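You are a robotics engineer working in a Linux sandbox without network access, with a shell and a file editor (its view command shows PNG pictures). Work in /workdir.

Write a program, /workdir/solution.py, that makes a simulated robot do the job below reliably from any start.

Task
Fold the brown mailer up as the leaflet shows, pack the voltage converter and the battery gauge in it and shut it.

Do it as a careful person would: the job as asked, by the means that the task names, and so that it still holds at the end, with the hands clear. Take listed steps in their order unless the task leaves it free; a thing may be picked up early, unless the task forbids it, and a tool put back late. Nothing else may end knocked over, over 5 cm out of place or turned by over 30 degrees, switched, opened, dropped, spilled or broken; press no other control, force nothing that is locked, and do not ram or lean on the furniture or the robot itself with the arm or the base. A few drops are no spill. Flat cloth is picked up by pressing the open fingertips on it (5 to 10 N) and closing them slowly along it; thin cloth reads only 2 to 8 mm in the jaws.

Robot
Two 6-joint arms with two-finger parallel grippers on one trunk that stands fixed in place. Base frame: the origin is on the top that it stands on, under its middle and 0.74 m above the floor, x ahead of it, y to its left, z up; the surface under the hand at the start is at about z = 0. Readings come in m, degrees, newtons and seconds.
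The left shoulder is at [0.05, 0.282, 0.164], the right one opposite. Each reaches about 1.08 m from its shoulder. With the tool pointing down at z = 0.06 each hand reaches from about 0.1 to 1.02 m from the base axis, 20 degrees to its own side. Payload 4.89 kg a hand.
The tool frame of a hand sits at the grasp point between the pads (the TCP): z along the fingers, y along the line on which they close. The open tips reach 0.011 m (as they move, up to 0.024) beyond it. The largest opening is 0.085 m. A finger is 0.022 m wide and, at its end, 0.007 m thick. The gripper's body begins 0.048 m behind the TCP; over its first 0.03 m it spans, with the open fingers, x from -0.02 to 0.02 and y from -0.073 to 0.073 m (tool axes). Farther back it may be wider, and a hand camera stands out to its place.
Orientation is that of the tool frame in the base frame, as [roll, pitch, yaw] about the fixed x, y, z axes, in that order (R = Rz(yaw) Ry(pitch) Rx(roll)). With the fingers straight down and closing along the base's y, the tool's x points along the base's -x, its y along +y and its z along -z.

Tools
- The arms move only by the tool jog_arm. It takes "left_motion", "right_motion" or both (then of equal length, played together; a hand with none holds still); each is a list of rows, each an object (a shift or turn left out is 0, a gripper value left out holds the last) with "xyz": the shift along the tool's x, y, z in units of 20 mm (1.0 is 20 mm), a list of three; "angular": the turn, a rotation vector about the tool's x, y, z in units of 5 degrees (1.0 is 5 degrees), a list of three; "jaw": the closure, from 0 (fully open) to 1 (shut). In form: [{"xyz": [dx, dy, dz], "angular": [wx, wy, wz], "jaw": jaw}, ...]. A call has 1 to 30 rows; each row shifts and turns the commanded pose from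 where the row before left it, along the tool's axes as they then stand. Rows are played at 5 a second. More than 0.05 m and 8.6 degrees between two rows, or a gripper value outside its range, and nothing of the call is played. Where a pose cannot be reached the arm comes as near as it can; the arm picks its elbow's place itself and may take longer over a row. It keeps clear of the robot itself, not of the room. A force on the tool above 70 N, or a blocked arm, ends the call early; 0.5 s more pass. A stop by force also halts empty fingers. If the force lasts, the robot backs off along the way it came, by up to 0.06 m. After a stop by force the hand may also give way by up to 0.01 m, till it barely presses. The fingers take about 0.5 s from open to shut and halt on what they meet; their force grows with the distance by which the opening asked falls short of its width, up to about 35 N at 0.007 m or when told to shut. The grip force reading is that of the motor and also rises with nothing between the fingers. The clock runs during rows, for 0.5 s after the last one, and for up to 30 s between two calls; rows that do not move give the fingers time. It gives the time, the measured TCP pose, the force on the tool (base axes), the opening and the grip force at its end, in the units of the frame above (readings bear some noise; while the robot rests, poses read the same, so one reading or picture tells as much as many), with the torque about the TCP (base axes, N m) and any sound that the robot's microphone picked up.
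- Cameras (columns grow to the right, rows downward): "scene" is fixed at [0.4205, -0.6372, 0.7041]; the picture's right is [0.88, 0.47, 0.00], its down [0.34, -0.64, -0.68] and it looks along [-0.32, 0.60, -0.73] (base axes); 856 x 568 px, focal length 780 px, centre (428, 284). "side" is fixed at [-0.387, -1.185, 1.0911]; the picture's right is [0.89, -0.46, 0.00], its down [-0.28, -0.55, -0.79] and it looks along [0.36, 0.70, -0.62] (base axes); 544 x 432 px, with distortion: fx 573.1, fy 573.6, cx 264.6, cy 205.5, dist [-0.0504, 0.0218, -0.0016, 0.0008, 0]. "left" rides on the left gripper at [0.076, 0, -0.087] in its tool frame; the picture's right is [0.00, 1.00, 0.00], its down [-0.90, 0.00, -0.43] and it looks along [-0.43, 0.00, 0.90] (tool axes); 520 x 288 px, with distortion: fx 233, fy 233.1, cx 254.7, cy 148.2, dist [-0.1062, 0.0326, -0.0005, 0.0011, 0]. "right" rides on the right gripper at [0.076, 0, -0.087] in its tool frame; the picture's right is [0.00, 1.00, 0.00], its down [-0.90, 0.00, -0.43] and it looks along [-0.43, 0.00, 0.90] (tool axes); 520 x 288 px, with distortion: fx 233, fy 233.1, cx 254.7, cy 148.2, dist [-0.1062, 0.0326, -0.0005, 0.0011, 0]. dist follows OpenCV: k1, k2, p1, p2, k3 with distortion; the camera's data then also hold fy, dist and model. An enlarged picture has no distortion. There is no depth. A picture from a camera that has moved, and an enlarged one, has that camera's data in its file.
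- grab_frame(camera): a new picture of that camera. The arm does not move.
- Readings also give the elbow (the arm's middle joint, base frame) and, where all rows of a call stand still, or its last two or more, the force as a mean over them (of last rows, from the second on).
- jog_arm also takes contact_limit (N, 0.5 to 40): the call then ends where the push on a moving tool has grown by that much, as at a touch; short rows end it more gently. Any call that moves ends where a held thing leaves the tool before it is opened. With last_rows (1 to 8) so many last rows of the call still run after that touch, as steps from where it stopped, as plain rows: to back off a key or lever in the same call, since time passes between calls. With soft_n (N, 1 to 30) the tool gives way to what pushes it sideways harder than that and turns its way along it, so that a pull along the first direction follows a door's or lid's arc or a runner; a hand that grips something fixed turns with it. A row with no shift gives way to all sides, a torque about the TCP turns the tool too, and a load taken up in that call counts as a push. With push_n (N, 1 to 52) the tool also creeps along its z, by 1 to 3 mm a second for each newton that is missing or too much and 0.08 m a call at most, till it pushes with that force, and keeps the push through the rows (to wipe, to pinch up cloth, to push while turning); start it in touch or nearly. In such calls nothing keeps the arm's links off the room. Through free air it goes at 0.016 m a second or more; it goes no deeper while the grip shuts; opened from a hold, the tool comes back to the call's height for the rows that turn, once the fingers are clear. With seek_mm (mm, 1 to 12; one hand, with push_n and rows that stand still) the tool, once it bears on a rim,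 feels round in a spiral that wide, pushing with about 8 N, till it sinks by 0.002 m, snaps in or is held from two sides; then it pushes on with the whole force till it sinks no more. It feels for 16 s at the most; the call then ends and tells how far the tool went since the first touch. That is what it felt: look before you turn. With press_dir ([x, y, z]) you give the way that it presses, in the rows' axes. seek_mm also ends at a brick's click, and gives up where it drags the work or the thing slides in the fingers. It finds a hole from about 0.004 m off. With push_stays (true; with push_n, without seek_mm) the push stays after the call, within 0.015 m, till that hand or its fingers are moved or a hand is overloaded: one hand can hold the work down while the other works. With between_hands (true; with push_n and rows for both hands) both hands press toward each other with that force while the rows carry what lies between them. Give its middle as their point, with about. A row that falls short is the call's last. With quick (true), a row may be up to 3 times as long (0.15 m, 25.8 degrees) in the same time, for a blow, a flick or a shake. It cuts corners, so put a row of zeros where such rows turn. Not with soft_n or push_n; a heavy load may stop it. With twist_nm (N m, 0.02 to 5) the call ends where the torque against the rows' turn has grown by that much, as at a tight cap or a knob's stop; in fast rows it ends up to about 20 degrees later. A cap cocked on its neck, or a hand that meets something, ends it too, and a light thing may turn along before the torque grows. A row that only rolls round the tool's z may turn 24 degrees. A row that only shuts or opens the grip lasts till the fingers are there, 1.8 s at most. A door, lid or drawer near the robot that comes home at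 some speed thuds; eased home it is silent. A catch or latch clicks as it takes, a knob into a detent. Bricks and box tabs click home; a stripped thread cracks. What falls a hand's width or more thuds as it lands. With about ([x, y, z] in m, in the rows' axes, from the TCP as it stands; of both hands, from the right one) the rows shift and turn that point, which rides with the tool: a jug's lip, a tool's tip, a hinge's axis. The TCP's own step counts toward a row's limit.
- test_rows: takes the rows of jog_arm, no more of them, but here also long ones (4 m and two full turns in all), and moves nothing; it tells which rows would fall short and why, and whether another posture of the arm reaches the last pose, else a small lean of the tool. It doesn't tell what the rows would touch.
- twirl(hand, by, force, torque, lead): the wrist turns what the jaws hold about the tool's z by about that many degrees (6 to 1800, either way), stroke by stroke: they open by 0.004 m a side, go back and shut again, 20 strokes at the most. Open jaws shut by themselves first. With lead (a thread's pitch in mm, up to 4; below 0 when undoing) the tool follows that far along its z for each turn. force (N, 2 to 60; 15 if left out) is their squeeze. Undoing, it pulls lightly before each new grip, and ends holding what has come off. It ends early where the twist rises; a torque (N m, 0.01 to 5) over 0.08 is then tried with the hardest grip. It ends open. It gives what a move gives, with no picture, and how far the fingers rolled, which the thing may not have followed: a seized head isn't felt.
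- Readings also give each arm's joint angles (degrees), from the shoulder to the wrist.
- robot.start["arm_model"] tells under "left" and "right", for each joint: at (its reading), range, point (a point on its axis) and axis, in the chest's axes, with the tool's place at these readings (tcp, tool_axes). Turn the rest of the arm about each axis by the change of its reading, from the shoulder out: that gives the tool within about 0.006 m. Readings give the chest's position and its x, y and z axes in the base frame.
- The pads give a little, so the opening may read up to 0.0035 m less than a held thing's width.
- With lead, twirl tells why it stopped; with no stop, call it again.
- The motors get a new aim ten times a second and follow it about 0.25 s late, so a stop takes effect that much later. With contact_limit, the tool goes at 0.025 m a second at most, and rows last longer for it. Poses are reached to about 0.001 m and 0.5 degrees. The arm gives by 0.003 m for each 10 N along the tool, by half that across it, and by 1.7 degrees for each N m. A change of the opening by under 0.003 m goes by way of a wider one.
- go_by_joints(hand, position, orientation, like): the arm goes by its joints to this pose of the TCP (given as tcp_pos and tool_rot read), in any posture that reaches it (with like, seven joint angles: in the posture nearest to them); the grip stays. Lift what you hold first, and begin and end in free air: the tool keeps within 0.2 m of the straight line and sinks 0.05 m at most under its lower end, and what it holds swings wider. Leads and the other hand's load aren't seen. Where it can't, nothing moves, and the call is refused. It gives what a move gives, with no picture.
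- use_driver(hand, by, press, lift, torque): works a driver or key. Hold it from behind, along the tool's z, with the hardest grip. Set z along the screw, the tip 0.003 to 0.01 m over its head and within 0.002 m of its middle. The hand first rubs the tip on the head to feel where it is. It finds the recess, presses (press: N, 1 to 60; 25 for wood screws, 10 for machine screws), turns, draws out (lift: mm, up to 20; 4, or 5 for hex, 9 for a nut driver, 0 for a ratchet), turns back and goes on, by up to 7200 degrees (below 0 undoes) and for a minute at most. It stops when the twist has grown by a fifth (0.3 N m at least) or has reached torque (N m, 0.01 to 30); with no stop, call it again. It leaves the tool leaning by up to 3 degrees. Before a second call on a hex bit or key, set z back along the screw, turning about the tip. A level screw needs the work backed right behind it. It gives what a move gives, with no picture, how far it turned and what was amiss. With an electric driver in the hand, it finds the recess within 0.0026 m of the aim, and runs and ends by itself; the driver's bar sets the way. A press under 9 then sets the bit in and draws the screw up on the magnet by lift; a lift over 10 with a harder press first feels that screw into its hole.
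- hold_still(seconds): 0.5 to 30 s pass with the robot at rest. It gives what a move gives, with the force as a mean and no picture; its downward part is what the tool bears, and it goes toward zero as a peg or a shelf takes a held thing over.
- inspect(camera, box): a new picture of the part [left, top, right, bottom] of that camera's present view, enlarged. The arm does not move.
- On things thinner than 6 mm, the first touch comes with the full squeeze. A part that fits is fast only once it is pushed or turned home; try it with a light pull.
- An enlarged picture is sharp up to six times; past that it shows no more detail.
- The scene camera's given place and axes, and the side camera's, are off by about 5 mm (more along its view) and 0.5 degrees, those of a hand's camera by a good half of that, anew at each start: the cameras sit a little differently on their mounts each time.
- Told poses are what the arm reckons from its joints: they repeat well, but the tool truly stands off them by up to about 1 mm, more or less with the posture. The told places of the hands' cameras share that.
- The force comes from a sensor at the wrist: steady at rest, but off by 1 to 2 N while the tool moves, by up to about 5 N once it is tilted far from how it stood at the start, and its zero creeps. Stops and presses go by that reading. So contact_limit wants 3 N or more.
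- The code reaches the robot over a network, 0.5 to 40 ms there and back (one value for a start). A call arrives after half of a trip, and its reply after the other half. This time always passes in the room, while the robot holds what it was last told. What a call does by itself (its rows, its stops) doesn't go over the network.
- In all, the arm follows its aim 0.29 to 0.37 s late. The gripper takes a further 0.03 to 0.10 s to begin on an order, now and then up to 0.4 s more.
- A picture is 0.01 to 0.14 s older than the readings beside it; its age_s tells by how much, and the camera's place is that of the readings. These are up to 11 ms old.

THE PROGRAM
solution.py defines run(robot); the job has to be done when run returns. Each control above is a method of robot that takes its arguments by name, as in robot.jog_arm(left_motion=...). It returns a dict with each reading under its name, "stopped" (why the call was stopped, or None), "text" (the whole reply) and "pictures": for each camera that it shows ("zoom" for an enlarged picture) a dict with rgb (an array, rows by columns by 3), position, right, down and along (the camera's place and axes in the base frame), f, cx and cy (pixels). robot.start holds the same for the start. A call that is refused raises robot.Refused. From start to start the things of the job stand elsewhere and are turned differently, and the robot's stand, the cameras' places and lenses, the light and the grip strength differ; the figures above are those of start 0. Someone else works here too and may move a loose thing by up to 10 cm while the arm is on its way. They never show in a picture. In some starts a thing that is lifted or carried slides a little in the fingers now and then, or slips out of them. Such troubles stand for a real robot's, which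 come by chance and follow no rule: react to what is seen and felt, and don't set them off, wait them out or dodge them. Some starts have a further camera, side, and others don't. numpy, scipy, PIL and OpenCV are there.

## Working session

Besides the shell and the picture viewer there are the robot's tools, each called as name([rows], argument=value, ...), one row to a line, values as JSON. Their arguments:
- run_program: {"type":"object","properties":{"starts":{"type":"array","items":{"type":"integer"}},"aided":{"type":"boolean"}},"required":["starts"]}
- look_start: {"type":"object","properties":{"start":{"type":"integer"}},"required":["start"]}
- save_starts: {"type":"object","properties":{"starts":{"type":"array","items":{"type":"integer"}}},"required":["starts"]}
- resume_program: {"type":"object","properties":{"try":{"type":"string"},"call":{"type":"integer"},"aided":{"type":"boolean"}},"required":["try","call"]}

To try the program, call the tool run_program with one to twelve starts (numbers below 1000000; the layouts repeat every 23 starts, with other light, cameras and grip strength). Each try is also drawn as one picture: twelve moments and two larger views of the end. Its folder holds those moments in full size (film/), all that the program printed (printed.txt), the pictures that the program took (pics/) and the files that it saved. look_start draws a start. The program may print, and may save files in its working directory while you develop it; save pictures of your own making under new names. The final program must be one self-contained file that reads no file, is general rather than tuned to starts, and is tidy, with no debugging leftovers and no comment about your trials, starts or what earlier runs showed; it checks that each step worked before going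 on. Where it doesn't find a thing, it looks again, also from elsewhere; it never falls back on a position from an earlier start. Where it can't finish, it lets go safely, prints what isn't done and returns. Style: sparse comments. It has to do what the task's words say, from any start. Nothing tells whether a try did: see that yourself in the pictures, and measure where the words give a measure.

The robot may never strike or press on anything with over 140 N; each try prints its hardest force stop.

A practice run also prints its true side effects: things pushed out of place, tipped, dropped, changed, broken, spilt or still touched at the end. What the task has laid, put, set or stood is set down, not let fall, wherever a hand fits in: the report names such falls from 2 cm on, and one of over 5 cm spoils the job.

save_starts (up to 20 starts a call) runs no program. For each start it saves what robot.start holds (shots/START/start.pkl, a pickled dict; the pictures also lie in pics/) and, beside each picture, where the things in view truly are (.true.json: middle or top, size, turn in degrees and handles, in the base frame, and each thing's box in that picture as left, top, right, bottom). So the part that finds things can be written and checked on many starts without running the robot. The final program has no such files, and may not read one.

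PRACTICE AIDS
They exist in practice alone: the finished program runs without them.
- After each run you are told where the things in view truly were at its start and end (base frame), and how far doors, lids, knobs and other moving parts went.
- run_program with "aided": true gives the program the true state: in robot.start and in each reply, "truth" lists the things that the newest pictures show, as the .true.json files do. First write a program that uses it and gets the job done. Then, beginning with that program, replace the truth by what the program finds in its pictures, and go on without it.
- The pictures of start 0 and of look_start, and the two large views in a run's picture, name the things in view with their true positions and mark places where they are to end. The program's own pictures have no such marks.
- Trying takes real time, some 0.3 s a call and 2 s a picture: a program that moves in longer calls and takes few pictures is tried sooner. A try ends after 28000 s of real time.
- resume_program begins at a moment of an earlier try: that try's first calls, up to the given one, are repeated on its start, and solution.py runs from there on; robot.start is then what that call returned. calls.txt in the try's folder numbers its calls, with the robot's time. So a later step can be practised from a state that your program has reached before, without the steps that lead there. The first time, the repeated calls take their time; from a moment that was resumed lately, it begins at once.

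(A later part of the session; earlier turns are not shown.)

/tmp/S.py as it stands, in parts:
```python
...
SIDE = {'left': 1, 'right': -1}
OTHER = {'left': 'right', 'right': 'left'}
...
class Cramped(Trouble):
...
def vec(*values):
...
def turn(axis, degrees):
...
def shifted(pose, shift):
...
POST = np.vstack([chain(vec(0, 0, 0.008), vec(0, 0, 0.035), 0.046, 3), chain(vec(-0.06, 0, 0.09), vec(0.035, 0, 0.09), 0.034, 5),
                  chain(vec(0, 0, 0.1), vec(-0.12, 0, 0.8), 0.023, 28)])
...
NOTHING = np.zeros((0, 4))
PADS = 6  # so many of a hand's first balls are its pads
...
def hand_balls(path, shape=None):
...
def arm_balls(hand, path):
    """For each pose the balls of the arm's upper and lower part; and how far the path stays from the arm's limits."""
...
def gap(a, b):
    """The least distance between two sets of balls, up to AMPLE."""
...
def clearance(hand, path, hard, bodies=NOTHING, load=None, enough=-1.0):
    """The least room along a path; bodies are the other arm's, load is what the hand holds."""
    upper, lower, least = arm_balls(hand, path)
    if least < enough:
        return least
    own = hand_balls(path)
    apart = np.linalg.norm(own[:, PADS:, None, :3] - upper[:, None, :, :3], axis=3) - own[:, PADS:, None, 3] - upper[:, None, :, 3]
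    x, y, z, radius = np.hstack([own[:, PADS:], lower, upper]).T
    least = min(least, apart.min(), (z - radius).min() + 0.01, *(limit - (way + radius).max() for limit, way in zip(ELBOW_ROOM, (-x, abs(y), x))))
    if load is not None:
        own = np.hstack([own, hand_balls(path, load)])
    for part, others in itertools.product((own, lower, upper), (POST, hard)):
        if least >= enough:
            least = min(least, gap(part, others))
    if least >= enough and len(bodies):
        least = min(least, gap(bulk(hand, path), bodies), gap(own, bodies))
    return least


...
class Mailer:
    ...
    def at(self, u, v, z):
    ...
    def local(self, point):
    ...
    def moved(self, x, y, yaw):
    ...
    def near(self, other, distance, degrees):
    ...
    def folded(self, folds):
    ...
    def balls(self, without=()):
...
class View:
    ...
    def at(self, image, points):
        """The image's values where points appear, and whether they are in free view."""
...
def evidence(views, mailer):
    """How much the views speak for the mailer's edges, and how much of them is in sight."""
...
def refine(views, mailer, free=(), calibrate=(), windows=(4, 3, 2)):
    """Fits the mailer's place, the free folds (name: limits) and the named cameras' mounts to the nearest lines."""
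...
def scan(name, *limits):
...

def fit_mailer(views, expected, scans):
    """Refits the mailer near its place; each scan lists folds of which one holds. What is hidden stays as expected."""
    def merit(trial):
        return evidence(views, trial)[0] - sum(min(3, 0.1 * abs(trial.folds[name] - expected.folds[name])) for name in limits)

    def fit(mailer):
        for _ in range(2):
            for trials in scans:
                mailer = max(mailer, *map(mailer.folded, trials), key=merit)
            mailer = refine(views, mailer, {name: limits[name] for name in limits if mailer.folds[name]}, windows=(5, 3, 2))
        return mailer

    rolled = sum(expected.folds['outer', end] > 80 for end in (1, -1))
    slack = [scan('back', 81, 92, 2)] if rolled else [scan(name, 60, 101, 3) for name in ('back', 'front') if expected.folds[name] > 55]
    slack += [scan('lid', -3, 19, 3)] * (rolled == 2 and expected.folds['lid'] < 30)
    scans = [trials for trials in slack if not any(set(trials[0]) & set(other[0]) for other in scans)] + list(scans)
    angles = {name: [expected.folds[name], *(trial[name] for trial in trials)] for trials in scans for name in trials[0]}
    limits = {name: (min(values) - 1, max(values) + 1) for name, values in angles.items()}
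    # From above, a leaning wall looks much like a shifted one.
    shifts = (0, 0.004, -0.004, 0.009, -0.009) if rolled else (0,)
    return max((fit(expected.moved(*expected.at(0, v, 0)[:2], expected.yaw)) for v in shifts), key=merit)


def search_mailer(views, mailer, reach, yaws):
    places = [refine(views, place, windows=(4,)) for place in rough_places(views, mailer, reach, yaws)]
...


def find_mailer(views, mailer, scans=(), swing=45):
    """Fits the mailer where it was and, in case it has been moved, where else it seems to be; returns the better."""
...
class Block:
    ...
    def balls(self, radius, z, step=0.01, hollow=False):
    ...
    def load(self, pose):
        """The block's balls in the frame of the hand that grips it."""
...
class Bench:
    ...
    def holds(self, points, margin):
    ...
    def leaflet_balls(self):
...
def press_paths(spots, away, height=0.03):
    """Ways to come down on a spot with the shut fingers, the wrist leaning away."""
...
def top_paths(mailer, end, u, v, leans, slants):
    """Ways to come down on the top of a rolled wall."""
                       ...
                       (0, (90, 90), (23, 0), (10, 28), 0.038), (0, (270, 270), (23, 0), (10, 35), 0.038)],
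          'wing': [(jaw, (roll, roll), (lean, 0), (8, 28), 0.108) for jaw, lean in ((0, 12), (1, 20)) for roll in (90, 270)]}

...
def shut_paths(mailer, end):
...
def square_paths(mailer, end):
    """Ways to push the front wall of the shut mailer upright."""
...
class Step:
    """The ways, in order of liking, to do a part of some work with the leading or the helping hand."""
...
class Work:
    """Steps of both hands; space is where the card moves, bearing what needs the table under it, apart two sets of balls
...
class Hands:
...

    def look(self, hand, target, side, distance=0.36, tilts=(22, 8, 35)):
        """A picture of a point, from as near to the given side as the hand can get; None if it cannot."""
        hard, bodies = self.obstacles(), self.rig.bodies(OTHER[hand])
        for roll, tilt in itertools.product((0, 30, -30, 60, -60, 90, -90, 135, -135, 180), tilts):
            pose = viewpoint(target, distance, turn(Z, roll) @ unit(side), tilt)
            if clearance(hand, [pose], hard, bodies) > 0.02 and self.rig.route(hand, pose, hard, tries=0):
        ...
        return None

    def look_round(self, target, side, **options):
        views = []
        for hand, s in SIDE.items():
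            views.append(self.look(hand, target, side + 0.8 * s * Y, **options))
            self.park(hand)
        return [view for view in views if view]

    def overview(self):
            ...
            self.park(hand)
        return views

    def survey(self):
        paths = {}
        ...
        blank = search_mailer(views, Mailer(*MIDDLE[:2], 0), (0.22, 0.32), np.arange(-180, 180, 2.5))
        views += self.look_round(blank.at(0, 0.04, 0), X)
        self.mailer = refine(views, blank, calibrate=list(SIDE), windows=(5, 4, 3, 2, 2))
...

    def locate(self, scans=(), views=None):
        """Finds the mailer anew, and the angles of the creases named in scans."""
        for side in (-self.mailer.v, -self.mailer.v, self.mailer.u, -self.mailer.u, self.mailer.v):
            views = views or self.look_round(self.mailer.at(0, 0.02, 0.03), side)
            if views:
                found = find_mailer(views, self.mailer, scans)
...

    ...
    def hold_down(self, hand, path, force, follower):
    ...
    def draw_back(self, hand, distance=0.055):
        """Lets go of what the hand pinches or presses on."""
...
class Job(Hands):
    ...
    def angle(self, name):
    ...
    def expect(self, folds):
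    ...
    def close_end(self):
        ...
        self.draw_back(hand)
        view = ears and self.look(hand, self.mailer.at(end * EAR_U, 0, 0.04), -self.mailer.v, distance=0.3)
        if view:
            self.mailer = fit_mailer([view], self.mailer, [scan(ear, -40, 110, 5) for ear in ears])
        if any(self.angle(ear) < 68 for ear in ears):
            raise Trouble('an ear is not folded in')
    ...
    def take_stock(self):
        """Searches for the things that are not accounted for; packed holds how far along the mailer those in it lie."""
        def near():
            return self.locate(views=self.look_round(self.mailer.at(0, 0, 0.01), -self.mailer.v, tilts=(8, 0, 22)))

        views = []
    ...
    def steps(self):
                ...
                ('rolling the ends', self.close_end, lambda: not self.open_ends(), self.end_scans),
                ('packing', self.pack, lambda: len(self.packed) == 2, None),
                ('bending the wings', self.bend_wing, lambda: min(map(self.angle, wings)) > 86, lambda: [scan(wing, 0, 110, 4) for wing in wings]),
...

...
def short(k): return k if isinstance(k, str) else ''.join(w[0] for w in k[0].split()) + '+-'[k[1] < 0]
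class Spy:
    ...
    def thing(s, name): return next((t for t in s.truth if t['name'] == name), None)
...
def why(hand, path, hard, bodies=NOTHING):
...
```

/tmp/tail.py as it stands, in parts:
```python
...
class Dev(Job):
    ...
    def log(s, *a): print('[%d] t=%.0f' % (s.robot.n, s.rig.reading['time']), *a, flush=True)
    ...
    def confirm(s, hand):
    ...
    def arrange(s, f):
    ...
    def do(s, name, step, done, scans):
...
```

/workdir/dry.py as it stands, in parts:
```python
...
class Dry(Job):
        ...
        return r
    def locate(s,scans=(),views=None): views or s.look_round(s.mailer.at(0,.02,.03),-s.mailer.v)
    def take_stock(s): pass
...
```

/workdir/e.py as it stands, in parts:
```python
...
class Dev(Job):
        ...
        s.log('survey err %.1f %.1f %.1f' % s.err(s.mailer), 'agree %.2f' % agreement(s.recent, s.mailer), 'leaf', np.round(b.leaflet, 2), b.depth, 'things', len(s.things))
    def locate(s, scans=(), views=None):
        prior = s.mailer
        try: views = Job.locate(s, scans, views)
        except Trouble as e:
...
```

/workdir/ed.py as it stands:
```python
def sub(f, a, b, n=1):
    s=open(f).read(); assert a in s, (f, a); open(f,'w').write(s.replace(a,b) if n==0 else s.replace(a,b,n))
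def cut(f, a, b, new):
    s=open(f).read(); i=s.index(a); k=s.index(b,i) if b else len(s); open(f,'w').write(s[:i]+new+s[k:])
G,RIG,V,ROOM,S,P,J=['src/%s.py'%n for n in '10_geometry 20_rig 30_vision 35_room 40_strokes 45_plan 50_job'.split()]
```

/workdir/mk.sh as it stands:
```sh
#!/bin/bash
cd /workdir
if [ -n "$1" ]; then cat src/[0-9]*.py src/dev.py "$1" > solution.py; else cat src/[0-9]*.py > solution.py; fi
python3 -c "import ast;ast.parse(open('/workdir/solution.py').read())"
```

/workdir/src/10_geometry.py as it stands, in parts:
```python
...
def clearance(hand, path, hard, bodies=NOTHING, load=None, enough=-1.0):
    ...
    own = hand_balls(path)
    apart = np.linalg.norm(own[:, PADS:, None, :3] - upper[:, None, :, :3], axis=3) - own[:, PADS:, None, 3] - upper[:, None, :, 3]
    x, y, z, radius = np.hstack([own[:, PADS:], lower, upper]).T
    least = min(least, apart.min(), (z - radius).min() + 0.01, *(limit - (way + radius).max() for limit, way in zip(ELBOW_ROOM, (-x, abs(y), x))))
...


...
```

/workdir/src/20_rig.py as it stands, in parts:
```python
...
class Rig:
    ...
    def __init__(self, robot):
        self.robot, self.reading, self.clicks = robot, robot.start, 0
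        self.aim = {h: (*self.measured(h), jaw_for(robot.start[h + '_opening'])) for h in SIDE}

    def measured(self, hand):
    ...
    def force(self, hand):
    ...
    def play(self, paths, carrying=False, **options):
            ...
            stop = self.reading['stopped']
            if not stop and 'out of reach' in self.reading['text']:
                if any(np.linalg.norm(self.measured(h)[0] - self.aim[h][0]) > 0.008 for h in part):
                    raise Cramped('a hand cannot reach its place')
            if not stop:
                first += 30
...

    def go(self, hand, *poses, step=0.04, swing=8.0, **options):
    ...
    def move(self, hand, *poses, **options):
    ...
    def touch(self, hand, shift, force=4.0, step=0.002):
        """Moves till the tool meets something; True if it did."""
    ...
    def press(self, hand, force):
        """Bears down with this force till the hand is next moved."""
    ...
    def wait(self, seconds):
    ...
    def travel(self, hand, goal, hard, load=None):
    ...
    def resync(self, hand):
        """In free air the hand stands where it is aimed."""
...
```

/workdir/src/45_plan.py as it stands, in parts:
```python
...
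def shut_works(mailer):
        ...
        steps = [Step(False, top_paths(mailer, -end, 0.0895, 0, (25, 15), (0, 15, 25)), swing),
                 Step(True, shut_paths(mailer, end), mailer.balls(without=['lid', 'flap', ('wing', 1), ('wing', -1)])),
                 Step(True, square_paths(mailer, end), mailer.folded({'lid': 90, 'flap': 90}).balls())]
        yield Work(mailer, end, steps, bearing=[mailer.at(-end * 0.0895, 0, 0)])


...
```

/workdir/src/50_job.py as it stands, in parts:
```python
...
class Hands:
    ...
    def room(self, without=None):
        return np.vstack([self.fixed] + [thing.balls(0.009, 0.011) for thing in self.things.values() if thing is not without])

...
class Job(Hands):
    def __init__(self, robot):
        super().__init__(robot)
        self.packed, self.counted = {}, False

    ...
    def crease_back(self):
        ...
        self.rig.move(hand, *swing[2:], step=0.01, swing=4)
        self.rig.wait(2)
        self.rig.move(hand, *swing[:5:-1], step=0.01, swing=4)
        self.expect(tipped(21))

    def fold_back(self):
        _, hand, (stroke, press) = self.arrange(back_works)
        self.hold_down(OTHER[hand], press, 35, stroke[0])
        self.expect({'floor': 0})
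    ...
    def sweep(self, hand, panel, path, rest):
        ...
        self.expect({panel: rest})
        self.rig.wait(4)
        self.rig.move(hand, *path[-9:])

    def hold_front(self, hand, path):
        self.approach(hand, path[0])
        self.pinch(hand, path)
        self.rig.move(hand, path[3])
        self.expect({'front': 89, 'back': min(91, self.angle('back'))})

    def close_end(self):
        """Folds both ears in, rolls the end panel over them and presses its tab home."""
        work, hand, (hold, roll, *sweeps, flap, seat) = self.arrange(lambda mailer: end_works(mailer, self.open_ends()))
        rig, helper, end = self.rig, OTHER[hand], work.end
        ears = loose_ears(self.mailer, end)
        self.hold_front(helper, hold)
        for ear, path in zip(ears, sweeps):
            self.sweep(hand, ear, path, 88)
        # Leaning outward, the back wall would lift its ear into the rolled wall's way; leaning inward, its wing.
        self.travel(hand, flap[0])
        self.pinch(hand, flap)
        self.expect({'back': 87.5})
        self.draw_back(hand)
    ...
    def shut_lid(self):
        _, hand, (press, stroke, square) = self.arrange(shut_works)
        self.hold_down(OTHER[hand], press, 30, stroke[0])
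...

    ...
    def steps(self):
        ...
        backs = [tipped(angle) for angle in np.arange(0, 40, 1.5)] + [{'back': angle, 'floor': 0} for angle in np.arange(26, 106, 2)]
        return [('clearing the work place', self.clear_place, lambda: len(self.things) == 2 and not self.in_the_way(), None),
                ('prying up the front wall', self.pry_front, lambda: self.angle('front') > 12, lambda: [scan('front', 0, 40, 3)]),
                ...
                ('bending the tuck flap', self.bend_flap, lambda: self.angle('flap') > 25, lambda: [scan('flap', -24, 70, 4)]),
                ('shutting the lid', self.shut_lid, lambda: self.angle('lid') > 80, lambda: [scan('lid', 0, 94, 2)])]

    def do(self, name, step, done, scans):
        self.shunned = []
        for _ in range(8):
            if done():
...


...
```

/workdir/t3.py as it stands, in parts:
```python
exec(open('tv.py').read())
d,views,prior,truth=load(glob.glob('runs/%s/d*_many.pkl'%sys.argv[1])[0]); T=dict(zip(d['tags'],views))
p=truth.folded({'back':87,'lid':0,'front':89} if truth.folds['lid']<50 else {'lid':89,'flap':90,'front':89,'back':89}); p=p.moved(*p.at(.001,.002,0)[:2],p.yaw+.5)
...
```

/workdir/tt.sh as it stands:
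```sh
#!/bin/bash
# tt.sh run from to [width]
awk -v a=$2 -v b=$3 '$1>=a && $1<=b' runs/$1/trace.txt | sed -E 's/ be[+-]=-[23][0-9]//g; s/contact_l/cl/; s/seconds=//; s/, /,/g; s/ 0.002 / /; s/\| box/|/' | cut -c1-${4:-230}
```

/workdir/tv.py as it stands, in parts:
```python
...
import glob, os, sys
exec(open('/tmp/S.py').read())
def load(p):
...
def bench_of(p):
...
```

```bash
cd /workdir; cat > t4.py <<'EOF'
src=open('/tmp/S.py').read()
exec(open('tv.py').read())
if sys.argv[2]=='0': exec(src[src.index('def fit_mailer'):src.index('def search_mailer')].replace('if rolled else (0,)','if 0 else (0,)'))
d,views,prior,truth=load(glob.glob('runs/%s/d*_many.pkl'%sys.argv[1])[0]); T=dict(zip(d['tags'],views))
for pair in (((80,40),(-80,40)),((45,40),(-80,40)),((45,40),(-45,22)),((0,40),(45,40))):
  v=[T[k] for k in pair]; out=[]
  for dv,back,lid in ((.006,84,0),(-.006,84,8),(.012,91,0),(-.012,87,0),(.003,82,12)):
    p=truth.folded({'back':back,'lid':lid,'front':89}); p=p.moved(*p.at(.002,dv,0)[:2],p.yaw+1)
    m=find_mailer(v,p,[scan('flap',-24,70,4)]); out.append('%.1f/%.0f/%.0f'%(truth.local(m.centre)[1]*1000,m.folds['back'],m.folds['lid']))
  print(pair,*out)
EOF
export OMP_NUM_THREADS=1; (python3 t4.py 056_start6 0 > a.txt &); python3 t4.py 056_start6 1; cat a.txt
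```

```text
((80, 40), (-80, 40)) 0.8/90/0 0.2/89/1 0.8/90/0 0.1/90/0 0.7/90/0
((45, 40), (-80, 40)) -0.1/90/0 -0.3/90/1 -0.0/90/0 -0.3/90/0 -0.1/90/0
((45, 40), (-45, 22)) 1.0/90/0 1.1/91/-1 1.1/90/0 1.0/90/0 1.2/91/-1
((0, 40), (45, 40)) -0.6/90/0 -0.9/89/3 -0.8/89/3 -0.7/90/0 -0.8/89/3
((80, 40), (-80, 40)) 0.9/90/0 0.7/90/0 1.4/90/0 0.1/90/0 0.9/90/0
((45, 40), (-80, 40)) -0.0/90/0 -0.1/90/0 0.8/91/-1 -0.3/90/0 -0.0/90/0
((45, 40), (-45, 22)) 1.1/90/0 1.2/91/-1 3.2/92/-1 1.1/90/0 1.3/91/-1
((0, 40), (45, 40)) -0.7/90/0 -0.8/89/3 -0.7/90/0 -0.7/90/0 -0.8/89/3
```

```bash
cd /workdir; grep -n -A3 -m2 "robot's body" runs/055_start2/log.txt | cut -c1-330; grep -n -A3 "leant" runs/055_start13/log.txt | cut -c1-250; ./lg.sh 055_start3 265 150; ./lg.sh 055_start9 310 150 345
```

```text
31:   [297] ["left hand out of reach, approached as far as the arm can: row 22 (row 22: the arm would meet the robot's body; short by 0.02 m and 7.0 degrees)"]
32-     left [0.1828, 0.2707, 0.1576] [-159.0, 22.4, 48.3] elbow [-0.1509, 0.421, 0.533]
33-     right [0.4588, -0.4702, 0.3802] [179.9, 0.0, -180.0] elbow [-0.0349, -0.364, 0.5749]
34-packing: a hand cannot reach its place
--
37:   [308] ["left hand out of reach, approached as far as the arm can: row 22 (row 22: the arm would meet the robot's body; short by 0.015 m and 5.0 degrees)"]
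38-     left [0.1798, 0.2676, 0.1522] [-159.4, 23.2, 46.5] elbow [-0.1491, 0.423, 0.534]
39-     right [0.459, -0.4703, 0.3792] [180.0, -0.1, 179.7] elbow [-0.035, -0.3649, 0.5752]
40-packing: a hand cannot reach its place
52:   [420] ['the left forearm leant on something, up to 23 N']
53-     left [0.2445, 0.0666, 0.0343] [-179.7, 12.1, -132.3] elbow [0.0921, 0.3711, 0.585]
54-     right [0.4602, -0.4701, 0.3804] [-179.8, 0.3, 179.6] elbow [-0.0349, -0.3649, 0.5749]
55:   [421] ['the left forearm leant on something, up to 20 N']
56-     left [0.2433, 0.0674, 0.0339] [179.9, 12.0, -132.4] elbow [0.0908, 0.371, 0.5849]
57-     right [0.4603, -0.4701, 0.3804] [-179.8, 0.3, 179.6] elbow [-0.0349, -0.3649, 0.5749]
58:   [422] ['the left forearm leant on something, up to 8 N']
59-     left [0.2431, 0.0678, 0.1097] [179.9, 11.9, -132.4] elbow [0.0452, 0.4268, 0.589]
60-     right [0.4603, -0.47, 0.3803] [-179.8, 0.2, 179.6] elbow [-0.0349, -0.3649, 0.5749]
61-[424] t=1327 packing
[271] P r-1 r17 0,3,0,0,0,0
rolling the ends: the wall's tab did not click home
[338] seen err -0.4 -1.7 0.4 moved 1 -1 0 agree 0.37 | true o-=0 t-=-2 i-=10 | est i-=0 ; [338] P r-1 r18 0,3,0,0 ; [380] slide
[396] seen err -0.2 -2.2 0.2 moved -1 -3 1 agree 0.39 | true | est ; [396] P l0 r7 0
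[399] thing ([-4, -1], 1) close 0.85 ([-1, 0], 1)
[404] ['heard: thud']
[416] seen err -0.2 -2.4 0.2 moved -0 -2 0 agree 0.39 | true | est ; [440] slide ; [454] P l0 r7 0
[457] thing ([0, -1], -1) close 0.86 ([1, 0], -1)
[477] stock [[0.224, 0.34]] [-24]
[479] thing ([0, 0], -1) close 0.88 ([1, 1], 2) ; [489] P l0 r6 0
[491] thing ([-1, 1], 0) close 0.76 ([-2, -1], 0)
logged:2035 < do:1875 < do:2037 < run:2043
[496] FAIL RuntimeError('the fingers did not close on the thing') front=91 back=87 o+=90 fe+=89 be+=89 o-=90 t-=91 i-=89 fe-=90 be-=89
[316] P l0 r7 0
[319] thing ([-1, 0], 0) close 0.88 ([-2, -1], 0)
packing: the fingers did not close on the thing
[333] seen err 0.2 -0.6 -0.3 moved 0 -1 -0 agree 0.39 | true front=89 | est front=81
```

```bash
cd /workdir; f() { ./tt.sh $1 $2 $3 400 | sed -E 's/ (ow|t|i|fe|be|o)[+-]=[-0-9]+//g; s/ front=.*//' | cut -c1-150; }; f 055_start3 398 407; f 055_start3 490 496; f 055_start9 318 324; grep -o "voltage converter middle[^;]*;" runs/055_start3/*.txt | head -3; python3 - <<'EOF'
import pickle,glob
for p in sorted(glob.glob('runs/055_start3/d*thing.pkl'))+sorted(glob.glob('runs/055_start9/d*thing.pkl')):
    d=pickle.load(open(p,'rb')); print(p[5:-10],d['thing'][0].round(3)[:2],round(d['thing'][1]),d['thing'][2:],[(t['name'][:4],t['centre'],t['yaw'],t.get('tilt')) for t in d['true']])
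for r in ('3','9'): print(pickle.load(open('runs/055_start%s/d01_survey.pkl'%r,'rb'))['tray'])
EOF
```

```text
398 1157 j L=1  | l [191.2,-15.9,89.9] o64.0 F[-0.2,-0.2,-2.0] | 0.301 0.084 101.0 0
400 1160 j L=8 cl=10  | l [192.0,-15.9,51.4] o64.0 F[-0.5,-0.3,-1.2] | 0.301 0.084 101.0 0
401 1162 j L=11 cl=5  | l [192.1,-16.0,28.7] o64.0 F[-0.7,0.0,-1.3] | 0.301 0.084 101.0 0
402 1164 j L=2  | l [192.0,-16.0,28.8] o39.9 F[-0.4,0.6,-1.0] | 0.301 0.084 101.0 0
403 1165 j L=3  | l [192.2,-15.9,88.6] o39.9 F[-0.5,-0.1,-2.2] | 0.301 0.084 101.0 0
404 1169 j L=30 STOP | l [148.1,-25.6,159.4] o0.0 F[-0.5,0.4,-1.2] | 0.301 0.084 101.0 0
405 1170 j L=2  | l [148.5,-25.6,159.5] o10.1 F[-1.1,-0.2,-1.2] | 0.301 0.084 101.0 0
406 1171 j L=1  | l [148.5,-25.6,159.5] o10.1 F[-0.8,-0.0,-1.6] | 0.301 0.084 101.0 0
407 1175 j L=16  | 0.301 0.084 101.0 0
490 1409 j L=23  | l [188.5,-74.8,90.0] o56.3 F[0.3,-1.0,-1.8] | 0.262 0.094 111.0 0
492 1412 j L=8 cl=10  | l [188.3,-73.7,52.2] o56.3 F[-0.5,-0.5,-1.8] | 0.262 0.094 111.0 0
493 1415 j L=11 cl=5  | l [188.5,-73.7,30.2] o56.3 F[-0.0,-0.1,-0.7] | 0.262 0.094 111.0 0
494 1416 j L=2  | l [188.5,-73.7,30.1] o0.0 F[0.0,0.0,-0.9] | 0.262 0.094 111.0 0
495 1418 j L=2  | l [188.5,-73.7,30.1] o56.3 F[0.2,-0.2,-1.0] | 0.262 0.094 111.0 0
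496 1419 j L=2  | l [188.5,-73.8,89.3] o56.3 F[0.2,-0.2,-2.0] | 0.262 0.094 111.0 0
318 916 j L=1  | l [-242.5,64.9,89.5] o64.3 F[-0.4,0.0,0.5] | 0.276 0.046 -72.0 0
320 918 j L=8 cl=10  | l [-242.7,65.3,52.1] o64.3 F[-0.3,0.1,0.7] | 0.276 0.046 -72.0 0
321 921 j L=11 cl=5  | l [-242.5,64.6,29.8] o64.3 F[-0.1,0.1,0.7] | 0.276 0.046 -72.0 0
322 923 j L=2  | l [-242.4,64.6,29.8] o0.0 F[0.3,0.3,0.9] | 0.276 0.046 -72.0 0
323 924 j L=2  | l [-242.5,64.6,29.8] o63.7 F[-0.0,0.3,0.7] | 0.276 0.046 -72.0 0
324 925 j L=2  | l [-242.5,65.2,89.6] o63.7 F[-0.2,0.1,0.0] | 0.276 0.046 -72.0 0
055_start3/d02 [0.274 0.182] 174 (0.064, 0.04) [('volt', [0.269, 0.182, 0.011], 172.0, 0), ('batt', [0.224, 0.34, 0.009], -95.0, 0)]
055_start3/d29 [0.28 0.28] 90 (0.064, 0.04) [('volt', [0.279, 0.284, 0.008], 89.0, 0), ('batt', [0.224, 0.34, 0.009], -95.0, 0)]
055_start3/d35 [0.282 0.262] 72 (0.064, 0.04) [('volt', [0.281, 0.262, 0.008], 73.0, 0), ('batt', [0.224, 0.34, 0.009], -95.0, 0)]
055_start3/d39 [0.224 0.34 ] 84 (0.058, 0.032) [('volt', [0.268, 0.071, 0.011], -159.0, 0), ('batt', [0.224, 0.34, 0.009], -95.0, 0)]
055_start3/d40 [0.26 0.3 ] 135 (0.058, 0.032) [('volt', [0.268, 0.071, 0.011], -159.0, 0), ('batt', [0.26, 0.299, 0.009], -45.0, 0)]
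055_start9/d22 [0.038 0.148] 66 (0.064, 0.04) [('volt', [0.036, 0.147, 0.008], -115.0, 0), ('batt', [0.095, 0.259, 0.013], -106.0, 0)]
055_start9/d23 [0.26 0.3 ] 135 (0.064, 0.04) [('volt', [0.261, 0.299, 0.008], -45.0, 0), ('batt', [0.095, 0.259, 0.013], -106.0, 0)]
055_start9/d29 [0.296 0.238] 135 (0.064, 0.04) [('volt', [0.297, 0.235, 0.008], -45.0, 0), ('batt', [0.095, 0.259, 0.013], -106.0, 0)]
055_start9/d33 [0.094 0.26 ] 72 (0.058, 0.032) [('volt', [0.3, -0.009, 0.011], -167.0, 0), ('batt', [0.095, 0.259, 0.013], -106.0, 0)]
(array([0.07179312, 0.24548285, 0.        ]), 4.763641834259033, np.float64(0.18785234069824236), np.float64(0.13055096435546887))
(array([0.09927057, 0.28651764, 0.        ]), 175.60128784179688, np.float64(0.18752587890625017), np.float64(0.12831620025634777))
```

```bash
cd /workdir; cat > t5.py <<'EOF'
exec(open('tv.py').read())
P=lambda p,r,j:(vec(*p),Rotation.from_euler('xyz',r,True).as_matrix(),j)
for pose in (P((.1828,.2707,.1576),(-159,22.4,48.3),.25),P((.1798,.2676,.1522),(-159.4,23.2,46.5),.25),P((.2445,.0666,.0343),(-179.7,12.1,-132.3),1)):
    up,lo,slack=arm_balls('left',[pose]); own=hand_balls([pose])[0]; up=up[0]; lo=lo[0]
    D=cdist(own[:,:3],up[:,:3])-own[:,3:]-up[:,3]; i,j=np.unravel_index(D.argmin(),D.shape)
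    print('hand-upper %.0f'%(D.min()*1000),i,j,own[i],up[j],'slack %.3f'%slack, why('left',[pose],NOTHING))
    D=cdist(lo[11:,:3],up[:,:3])-lo[11:,3:]-up[:,3]; print('  wrist-upper %.0f'%(D.min()*1000),np.unravel_index(D.argmin(),D.shape))
    D=cdist(own[:,:3],lo[:11,:3])-own[:,3:]-lo[:11,3]; print('  hand-forearm %.0f'%(D.min()*1000),np.unravel_index(D.argmin(),D.shape), 'post',gap(lo,POST),gap(own,POST))
d,views,prior,truth=load(sorted(glob.glob('runs/055_start13/d*confirm.pkl'))[0])
for p in sorted(glob.glob('runs/055_start13/d*confirm.pkl')):
    d,views,prior,truth=load(p)
    if np.linalg.norm(d['views'][0][2]['left'][0][:2]-(.2445,.0666))<.01:
        B=truth.balls(); D=cdist(lo[:,:3],B[:,:3])-lo[:,3:]; i,j=np.unravel_index(D.argmin(),D.shape); print(p,'lower-card %.0f'%(D.min()*1000),i,truth.local(B[j,:3]),truth.folds['back'],prior.folds['back'],truth.local(prior.centre))
        D=cdist(own[:,:3],B[:,:3])-own[:,3:]; i,j=np.unravel_index(D.argmin(),D.shape); print('hand-card %.0f'%(D.min()*1000),i,truth.local(B[j,:3]))
        b=bench_of(p); L=b.leaflet_balls(); print('leaflet',gap(lo,L),gap(own,L),gap(up,L))
EOF
OMP_NUM_THREADS=1 python3 t5.py; ./tt.sh 055_start13 417 423 400 | sed -E 's/ (ow|t|i|fe|be|o)[+-]=[-0-9]+//g' | cut -c1-170; ./tt.sh 055_start3 296 312 400 | sed -E 's/ (ow|fe|be)[+-]=[-0-9]+//g; s/ [oti]\+=[0-9]+//g' | cut -c1-220
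```

```text
hand-upper 33 3 4 [0.1537 0.2922 0.1626 0.006 ] [0.0562 0.3111 0.164  0.06  ] slack 0.095 table 29
  wrist-upper 163 (np.int64(5), np.int64(9))
  hand-forearm 64 (np.int64(26), np.int64(10)) post 0.03 0.03
hand-upper 33 3 4 [0.1513 0.29   0.157  0.006 ] [0.0546 0.3111 0.164  0.06  ] slack 0.092 table 29
  wrist-upper 160 (np.int64(5), np.int64(9))
  hand-forearm 64 (np.int64(26), np.int64(10)) post 0.03 0.03
hand-upper 275 12 4 [0.2023 0.0875 0.0947 0.019 ] [-0.0239  0.3504  0.164   0.06  ] slack 0.145 table 29
  wrist-upper 164 (np.int64(5), np.int64(9))
  hand-forearm 63 (np.int64(25), np.int64(10)) post 0.03 0.03
runs/055_start13/d36_confirm.pkl lower-card 1 10 [-0.0436  0.0668  0.2124] 86.7 85.3983839662311 [-0.0009 -0.0028  0.    ]
hand-card 9 11 [ 0.0816 -0.0126  0.0613]
leaflet 0.03 0.03 0.03
417 1310 j L=25  | l [28.2,-3.2,111.0] o32.0 F[0.2,0.2,0.9] | 0.225 0.09 -42.0 0 front=89 back=87
419 1315 j L=14 cl=6  | l [27.9,-4.4,41.8] o32.0 F[0.1,-0.0,0.2] | 0.225 0.09 -42.0 0 front=89 back=87
420 1317 j L=14 cl=4 STOP | l [30.1,-4.3,34.3] o32.0 F[-0.4,0.3,-0.1] | 0.225 0.09 -42.0 0 front=89 back=87
421 1318 j L=2  | l [25.6,7.1,33.9] o40.8 F[0.3,-0.1,0.3] | 0.219 0.078 0.003 -39.0 2 front=89 back=87 lid=-4
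422 1320 j L=4  | l [25.1,7.2,109.7] o40.8 F[-0.2,0.6,-0.5] | 0.219 0.078 -39.0 0 front=89 back=87
423 1326 j L=22  | 0.219 0.078 -39.0 0 front=89 back=87
296 903 j R=30  | l [40.3,-52.7,48.5] o2.8 F[-1.6,-0.9,-1.2] | r [-248.9,-16.3,30.7] o0.0 F[0.6,-0.1,-1.6] | 0.3 0.135 97.0 0 front=89 back=87
297 905 j L=5  | l [48.4,-52.3,57.8] o2.8 F[-2.4,-0.3,-2.1] | r [-251.8,-15.9,30.7] o0.0 F[1.1,-0.1,-1.6] | 0.3 0.138 0.006 97.0 3 front=89 back=87
298 906 j R=3  | l [45.5,-53.4,57.9] o2.8 F[7.1,-2.2,-1.8] | r [-221.5,-15.8,40.6] o0.0 F[-9.0,0.6,-0.1] | 0.299 0.143 0.003 97.0 1 front=89 back=87 t-=8 i-=8
299 908 j L=7  | l [41.1,-53.0,55.4] o3.2 F[22.9,-0.2,17.8] | r [-220.3,-14.1,41.3] o0.0 F[-15.2,1.8,1.9] | 0.301 0.14 97.0 0 front=89 back=87 t-=8 i-=9
300 915 j R=30  | l [41.3,-52.9,55.3] o3.2 F[2.5,-1.0,16.0] | r [-116.4,-14.4,128.7] o0.0 F[0.9,0.2,-2.1] | 0.301 0.135 97.0 0 front=89 back=87 t-=8 i-=9
301 921 j R=24  | l [41.9,-53.0,55.2] o3.2 F[2.7,-0.8,13.2] | r [-84.1,-15.0,55.9] o10.9 F[1.4,1.0,-2.1] | 0.301 0.134 97.0 0 front=89 back=87 t-=-2 i-=10
302 922 j R=3  | l [41.9,-53.0,55.1] o3.2 F[1.4,-1.2,13.9] | r [-84.1,-15.0,55.9] o5.9 F[1.1,0.5,-1.8] | 0.301 0.134 97.0 0 front=89 back=87 t-=-2 i-=10
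303 923 j R=2  | l [41.8,-53.0,55.1] o2.8 F[2.0,-1.0,13.4] | r [-84.1,-15.4,53.3] o5.9 F[1.9,0.4,-1.3] | 0.301 0.134 97.0 0 front=89 back=87 t-=-2 i-=10
304 924 j R=2  | l [41.8,-53.0,55.1] o2.8 F[0.2,-1.5,14.2] | r [-84.1,-15.3,49.8] o5.9 F[1.1,0.4,-1.3] | 0.301 0.134 97.0 0 front=89 back=87 t-=-2 i-=10
305 926 j R=2  | l [41.6,-53.2,54.9] o2.8 F[1.5,-1.5,13.0] | r [-84.3,-15.2,46.9] o5.9 F[1.5,0.7,-1.6] | 0.301 0.134 97.0 0 front=89 back=87 t-=-2 i-=10
306 927 j R=2  | l [41.6,-53.1,54.9] o2.8 F[-0.1,-0.7,14.1] | r [-84.2,-15.1,43.9] o5.9 F[1.4,0.5,-0.9] | 0.301 0.134 97.0 0 front=89 back=87 t-=-2 i-=10
307 928 j R=2  | l [41.6,-53.1,54.9] o2.8 F[1.6,-0.1,14.3] | r [-84.3,-15.3,40.9] o5.9 F[1.4,0.7,-1.9] | 0.301 0.134 97.0 0 front=89 back=87 t-=-2 i-=10
308 929 j R=2  | l [41.5,-53.1,54.8] o2.8 F[0.2,-1.1,13.9] | r [-84.2,-15.3,37.9] o5.9 F[1.5,0.2,-1.3] | 0.301 0.134 97.0 0 front=89 back=87 t-=-2 i-=10
309 930 j R=2  | l [41.5,-53.1,54.8] o2.8 F[0.4,-1.0,13.4] | r [-84.4,-15.3,34.8] o5.9 F[1.1,0.4,-1.5] | 0.301 0.134 97.0 0 front=89 back=87 t-=-2 i-=10
310 931 j R=2  | l [41.5,-53.1,54.8] o2.8 F[-0.0,-1.8,12.8] | r [-84.3,-15.1,31.7] o5.9 F[1.3,0.8,-1.4] | 0.301 0.134 97.0 0 front=89 back=87 t-=-2 i-=10
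311 932 j R=1  | l [41.5,-53.1,54.8] o2.8 F[-0.6,-0.3,14.0] | r [-84.2,-15.2,31.7] o5.9 F[1.4,0.3,-1.2] | 0.301 0.134 97.0 0 front=89 back=87 t-=-2 i-=10
312 934 j R=2  | l [41.4,-53.0,54.7] o2.8 F[0.4,-0.8,12.3] | r [-84.1,-15.3,32.5] o30.1 F[1.9,0.7,-1.3] | 0.301 0.134 97.0 0 front=89 back=87 t-=-2 i-=10
```

```bash
cd /workdir; cat > x.py <<'EOF'
from ed import *
cut(V,'def fit_mailer(','def search_mailer(','''def fit_mailer(views, expected, scans):
    """Refits the mailer near its place; each scan lists folds of which one holds. What is hidden stays as expected."""
    def merit(trial):
        return evidence(views, trial)[0] - sum(min(3, 0.1 * abs(trial.folds[name] - expected.folds[name])) for name in angles)

    rolled, mailer = sum(expected.folds['outer', end] > 80 for end in (1, -1)), expected
    slack = [scan('back', 81, 92, 2)] if rolled else [scan(name, 60, 101, 3) for name in ('back', 'front') if expected.folds[name] > 55]
    slack += [scan('lid', -3, 19, 3)] * (rolled == 2 and expected.folds['lid'] < 30)
    scans = [trials for trials in slack if not any(set(trials[0]) & set(other[0]) for other in scans)] + list(scans)
    angles = {name: [expected.folds[name], *(trial[name] for trial in trials)] for trials in scans for name in trials[0]}
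    for _ in range(2):
        for trials in scans:
            mailer = max(mailer, *map(mailer.folded, trials), key=merit)
        free = {name: (min(values) - 1, max(values) + 1) for name, values in angles.items() if mailer.folds[name]}
        mailer = refine(views, mailer, free, windows=(5, 3, 2))
    return mailer


''')
sub(J,'''    def look(self, hand, target, side, distance=0.36, tilts=(22, 8, 35)):''','''    def look(self, hand, target, side, tilts, distance=0.36):''')
sub(J,'''        for roll, tilt in itertools.product((0, 30, -30, 60, -60, 90, -90, 135, -135, 180), tilts):
''','''        ways = itertools.product((0, 25, -25, 50, -50, 85, -85, 130, -130, 180), tilts)
        for roll, tilt in sorted(ways, key=lambda way: abs(way[0]) + 3 * abs(way[1] - tilts[0])):
''')
sub(J,'''    def look_round(self, target, side, **options):
        views = []
        for hand, s in SIDE.items():
            views.append(self.look(hand, target, side + 0.8 * s * Y, **options))
''','''    def look_round(self, target, side, tilts):
        views = []
        for hand, s in SIDE.items():
            views.append(self.look(hand, target, turn(Z, np.copysign(60, s * side[0])) @ side, tilts))
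''')
sub(J,"self.look_round(blank.at(0, 0.04, 0), X)","self.look_round(blank.at(0, 0.04, 0), X, (22, 8, 35))")
sub(J,'''    def locate(self, scans=(), views=None):
        """Finds the mailer anew, and the angles of the creases named in scans."""
        for side in (-self.mailer.v, -self.mailer.v, self.mailer.u, -self.mailer.u, self.mailer.v):
            views = views or self.look_round(self.mailer.at(0, 0.02, 0.03), side)
''','''    def locate(self, scans=()):
        """Finds the mailer anew, and the angles of the creases named in scans."""
        for side in (-self.mailer.v, -self.mailer.v, self.mailer.u, -self.mailer.u, self.mailer.v):
            standing = self.mailer.folds['back'] > 60
            views = self.look_round(self.mailer.at(0, 0.02, 0.05 if standing else 0.02), side, (40, 30, 20, 8) if standing else (30, 20, 8))
''')
sub(J,'''                        return views
            views = None
''','''                        return views
''')
sub(J,'''-self.mailer.v, distance=0.3)
        if view:
            self.mailer = fit_mailer([view], self.mailer, [scan(ear, -40, 110, 5) for ear in ears])
''','''-self.mailer.v, (22, 8, 35), 0.3)
        if view:
            seen = fit_mailer([view], self.mailer, [scan(ear, -40, 110, 5) for ear in ears])
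            self.expect({ear: seen.folds[ear] for ear in ears})
''')
sub(J,'''        def near():
            return self.locate(views=self.look_round(self.mailer.at(0, 0, 0.01), -self.mailer.v, tilts=(8, 0, 22)))
''','''        def near():
            return self.look_round(self.mailer.at(0, 0, 0.01), -self.mailer.v, (8, 0, 22))
''')
sub(J,"lambda: len(self.packed) == 2, None),","lambda: len(self.packed) == 2, list),")
sub(S,'''          'wing': [(jaw, (roll, roll), (lean, 0), (8, 28), 0.108) for jaw, lean in ((0, 12), (1, 20)) for roll in (90, 270)]}''',
'''          'wing': [(jaw, (roll, roll), (lean, -16), (8, 28), 0.108) for jaw, lean in ((0, 15), (1, 20)) for roll in (90, 270)]}''')
sub(G,'''    for part, others in itertools.product((own, lower, upper), (POST, hard)):
''','''    firm = np.column_stack([hard[:, :3], np.maximum(hard[:, 3], 0.003)])
    for part, others in (own, POST), (own, hard), *itertools.product((lower, upper), (POST, firm)):
''')
EOF
python3 x.py; sed -i 's/def locate(s, scans=(), views=None):/def locate(s, scans=()):/; s/Job.locate(s, scans, views)/Job.locate(s, scans)/' e.py; sed -i 's/def locate(s,scans=(),views=None): views or s.look_round(s.mailer.at(0,.02,.03),-s.mailer.v)/def locate(s,scans=()): s.look_round(s.mailer.at(0,.02,.05),-s.mailer.v,(40,30,20,8))/' dry.py
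./mk.sh e0.py; cp solution.py /tmp/S.py
cat > t5.py <<'EOF'
exec(open('tv.py').read())
out=[]
for p in sorted(glob.glob('runs/05*/d*thing.pkl')):
    d=pickle.load(open(p,'rb')); h=d['views'][0][0]; pose=d['views'][0][2][h]; r=[]
    for q in (pose,shifted(pose,-.03*Z),shifted(pose,-.06*Z)):
        up=arm_balls(h,[q])[0][0]; own=hand_balls([q])[0]; r.append((cdist(own[:,:3],up[:,:3])-own[:,3:]-up[:,3]).min()*1000)
    out.append((round(min(r)),p[5:-10].replace('_start','/'),np.round(r).tolist()))
print(sorted(out)[:8])
EOF
python3 t5.py; tail -1 runs/055_start1/calls.txt; tail -1 runs/055_start5/calls.txt; ls runs/055_start{1,5}/*locate* | grep -E 'd4[0-9]'
```

```text
[(16, '051/20/d22', [30.0, 19.0, 16.0]), (30, '051/20/d26', [42.0, 32.0, 30.0]), (63, '055/9/d33', [67.0, 63.0, 65.0]), (79, '055/3/d39', [79.0, 79.0, 80.0]), (80, '051/3/d36', [80.0, 80.0, 81.0]), (90, '055/5/d23', [92.0, 90.0, 93.0]), (93, '055/6/d31', [99.0, 93.0, 93.0]), (109, '055/13/d35', [109.0, 113.0, 115.0])]
533 1635.9 s jog_arm
481 1413.9 s jog_arm
runs/055_start1/d41_locate.pkl
runs/055_start1/d43_locate.pkl
runs/055_start5/d40_locate.pkl
```

```bash
cd /workdir; grep -n -B1 -A4 " thing " runs/051_start20/log.txt | cut -c1-170 | head -24; grep -m3 -B2 -A2 "^29[67] " runs/055_start2/trace.txt | cut -c1-110 | head -5; sed -n '28,30p' runs/055_start2/log.txt | cut -c1-150
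```

```text
28-[264] t=769   plan right 0 room 7 [0] cpu 7
29:[267] t=778   thing ([-3, 0], 2) close 0.82 ([-2, 0], -1)
30-[281] t=814 packing
31-[289] t=836   seen err 1.5 0.5 -0.2  moved -1 1 -1 agree 0.27 | true back=84 | est back=94
32-[289] t=836   stock [[0.188, 0.356]] [22]
33:[292] t=844   thing ([15, 50], 1) close 0.11 ([1, 100], 1)
34:packing: a thing does not lie where it was
35-[302] t=871   seen err 1.2 0.2 -0.3  moved 2 1 -0 agree 0.27 | true back=84 | est back=95
36-[302] t=871 packing
37-[312] t=896   seen err 1.6 0.7 -0.4  moved 1 0 -0 agree 0.26 | true back=84 | est back=95
38-[329] t=929   stock [[0.188, 0.412]] [22]
39:[332] t=937   thing ([-1, -4], 1) close 0.83 ([0, -1], 1)
40-[343] t=960 packing
41-[343] t=960   plan left 0 room 6 [1] cpu 0
42:[346] t=966   thing ([-3, 0], -2) close 0.72 ([1, 2], 1)
43-[358] t=998 packing
44-[364] t=1017   seen err 1.3 0.1 0.4  moved 4 1 1 agree 0.26 | true back=84 | est back=95
45-[364] t=1017   stock [] [22, -29]
46-[364] t=1017 bending the wings
--
58-[457] t=1286   plan left -1 room 8 [2, 2, 10] cpu 11
59:   [468] stop: row 12 (left hand): the held thing left the tool; the commanded 
60-   [473] stop: row 6 (left hand): the force on the tool changed by as much as w
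61-[492] t=1396   seen err 1.1 0.5 0.6  moved 4 -3 4 agree 0.43 | true  | est front=83
293 851 j L=1  | box 0.236 0.016 0.002 -60.0 0 fe+=89 front=89 i+=90 t+=90 o+=90 be+=89 back=87 fe-=89 o-=90 t
294 856 j R=21  | r [21.6, -25.4, 286.8] o85.2 F[0.0, -0.4, 1.1] | box 0.236 0.016 0.002 -60.0 0 fe+=89 front=
296 861 j R=21  | box 0.236 0.016 0.002 -60.0 0 fe+=89 front=89 i+=90 t+=90 o+=90 be+=89 back=87 fe-=89 o-=90 
297 869 j L=29  | l [-247.2, 81.3, 157.6] o69.1 F[0.9, 0.8, 2.0] | box 0.236 0.016 0.002 -60.0 0 fe+=89 front=
298 876 j L=29  | box 0.236 0.016 0.002 -60.0 0 fe+=89 front=89 i+=90 t+=90 o+=90 be+=89 back=87 fe-=89 o-=90 
   [282] stop: row 14 (right hand): the force on the tool changed by as much as
[296] t=861   seen err -0.5 -2.4 -0.4  moved 0 -2 0 agree 0.39 | true front=89 | est front=76
[296] t=861 packing
```

```bash
cd /workdir; cat > x.py <<'EOF'
from ed import *
sub(G,'''    apart = np.linalg.norm(own[:, PADS:, None, :3] - upper[:, None, :, :3], axis=3) - own[:, PADS:, None, 3] - upper[:, None, :, 3]
''','''    apart = np.linalg.norm(own[:, :, None, :3] - upper[:, None, :, :3], axis=3) - own[:, :, None, 3] - upper[:, None, :, 3] - 0.014
''')
sub(RIG,'''        self.robot, self.reading, self.clicks = robot, robot.start, 0
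''','''        self.robot, self.reading, self.clicks, self.barred = robot, robot.start, 0, []
''')
sub(RIG,'''            if not stop and 'out of reach' in self.reading['text']:
                if any(np.linalg.norm(self.measured(h)[0] - self.aim[h][0]) > 0.008 for h in part):
                    raise Cramped('a hand cannot reach its place')
''','''            short = not stop and re.search(r'(left|right) hand out of reach.*?row (\\d+)', self.reading['text'])
            if short and np.linalg.norm(self.measured(short[1])[0] - self.aim[short[1]][0]) > 0.008:
                self.barred += [(*pose[0], 0.012) for pose in part.get(short[1], [])[int(short[2]) - 1:][:1]]
                self.resync(short[1])
                raise Cramped('a hand cannot reach its place')
''')
sub(J,"return np.vstack([self.fixed] + [thing","return np.vstack([self.fixed, *self.rig.barred] + [thing")
sub(J,"        self.shunned = []\n        for _ in range(8)","        self.shunned, self.rig.barred = [], []\n        for _ in range(8)")
sub(P,'''                 Step(True, shut_paths(mailer, end), mailer.balls(without=['lid', 'flap', ('wing', 1), ('wing', -1)])),
                 Step(True, square_paths(mailer, end), mailer.folded({'lid': 90, 'flap': 90}).balls())]
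        yield Work(mailer, end, steps, bearing=[mailer.at(-end * 0.0895, 0, 0)])
''','''                 Step(True, shut_paths(mailer, end), mailer.balls(without=['lid', 'flap', ('wing', 1), ('wing', -1)]))]
        yield Work(mailer, end, steps, bearing=[mailer.at(-end * 0.0895, 0, 0)])


def seat_works(mailer):
    card = mailer.balls()
    for end in (1, -1):
        presses = press_paths([mailer.at(end * 0.02, -0.025, 0.063)], end * mailer.u, 0.045)
        steps = Step(False, top_paths(mailer, -end, 0.0895, 0, (25, 15), (0, 15, 25)), card), Step(True, square_paths(mailer, end), card), Step(True, presses, card)
        yield Work(mailer, end, steps, bearing=[mailer.at(-end * 0.0895, 0, 0)])
''')
sub(J,"_, hand, (press, stroke, square) = self.arrange(shut_works)","_, hand, (press, stroke) = self.arrange(shut_works)")
sub(J,'''        self.rig.wait(2)
        self.draw_back(hand)
        self.travel(hand, square[0])
        self.rig.move(hand, square[1])
        self.rig.touch(hand, square[2][0] - square[1][0], force=5, step=0.0015)
        self.rig.move(hand, square[0])
''','''        self.rig.wait(4)

    def seat_lid(self):
        """The flap holds only against an upright front wall: squares that, presses the lid home and feels whether it stays."""
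        _, hand, (hold, square, press) = self.arrange(seat_works)
        rig = self.rig
        self.hold_down(OTHER[hand], hold, 30, square[0])
        self.travel(hand, square[0])
        rig.move(hand, square[1])
        rig.touch(hand, square[2][0] - square[1][0], force=6, step=0.0015)
        rig.move(hand, square[0])
        self.travel(hand, press[0])
        rig.go(hand, shifted(press[2], -0.012 * Z), step=0.003, contact_limit=12)
        rig.wait(6)
        rig.move(hand, press[0], step=0.01)
        rig.wait(6)
        free = rig.force(hand)
        rig.move(hand, shifted(press[2], 0.003 * Z), step=0.005)
        rig.wait(1)
        self.seated = (rig.force(hand) - free)[2] < 0.8
''')
sub(J,"self.packed, self.counted = {}, False","self.packed, self.counted, self.seated = {}, False, False")
sub(J,'''lambda: self.angle('lid') > 80, lambda: [scan('lid', 0, 94, 2)])]''','''lambda: self.angle('lid') > 68, lambda: [lids]),
                ('pressing the lid home', self.seat_lid, lambda: self.seated and self.angle('lid') > 83, lambda: [lids])]''')
sub(J,'''        return [('clearing the work place\'''','''        lids = [{'lid': angle, 'flap': flap} for angle in range(0, 68, 4) for flap in (40, 65)]
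        lids += [{'lid': angle, 'flap': 180 - angle} for angle in range(68, 94, 2)]
        return [('clearing the work place\'''')
EOF
python3 x.py; cat > b1.py <<'EOF'
def body(job):
    job.packed = {1: 0, 2: 0}; job.mailer = job.mailer.folded({'lid': 89, 'flap': 90, 'front': 89})
    steps = job.steps()
    job.locate(steps[-1][3]())
    job.log('lid', job.mailer.folds['lid'])
    job.do(*steps[-1])
    job.log('lid', job.mailer.folds['lid'], job.seated)
EOF
python3 mkres.py 055_start1 43 b1.py; grep -n "fold\b\|'out of reach'" src/20_rig.py | head -3
```

```text
(no output)
```

```bash
cd /workdir; cat > x.py <<'EOF'
from ed import *
sub(J,"for angle in range(0, 68, 4) for flap in (40, 65)]","for angle in range(0, 90, 4) for flap in (40, 65)]")
sub(J,"lambda: self.angle('lid') > 68,","lambda: self.angle('lid') > 66 and self.angle('flap') > 76,")
EOF
python3 x.py; python3 mkres.py 055_start1 43 b1.py
```

```text
(no output)
```

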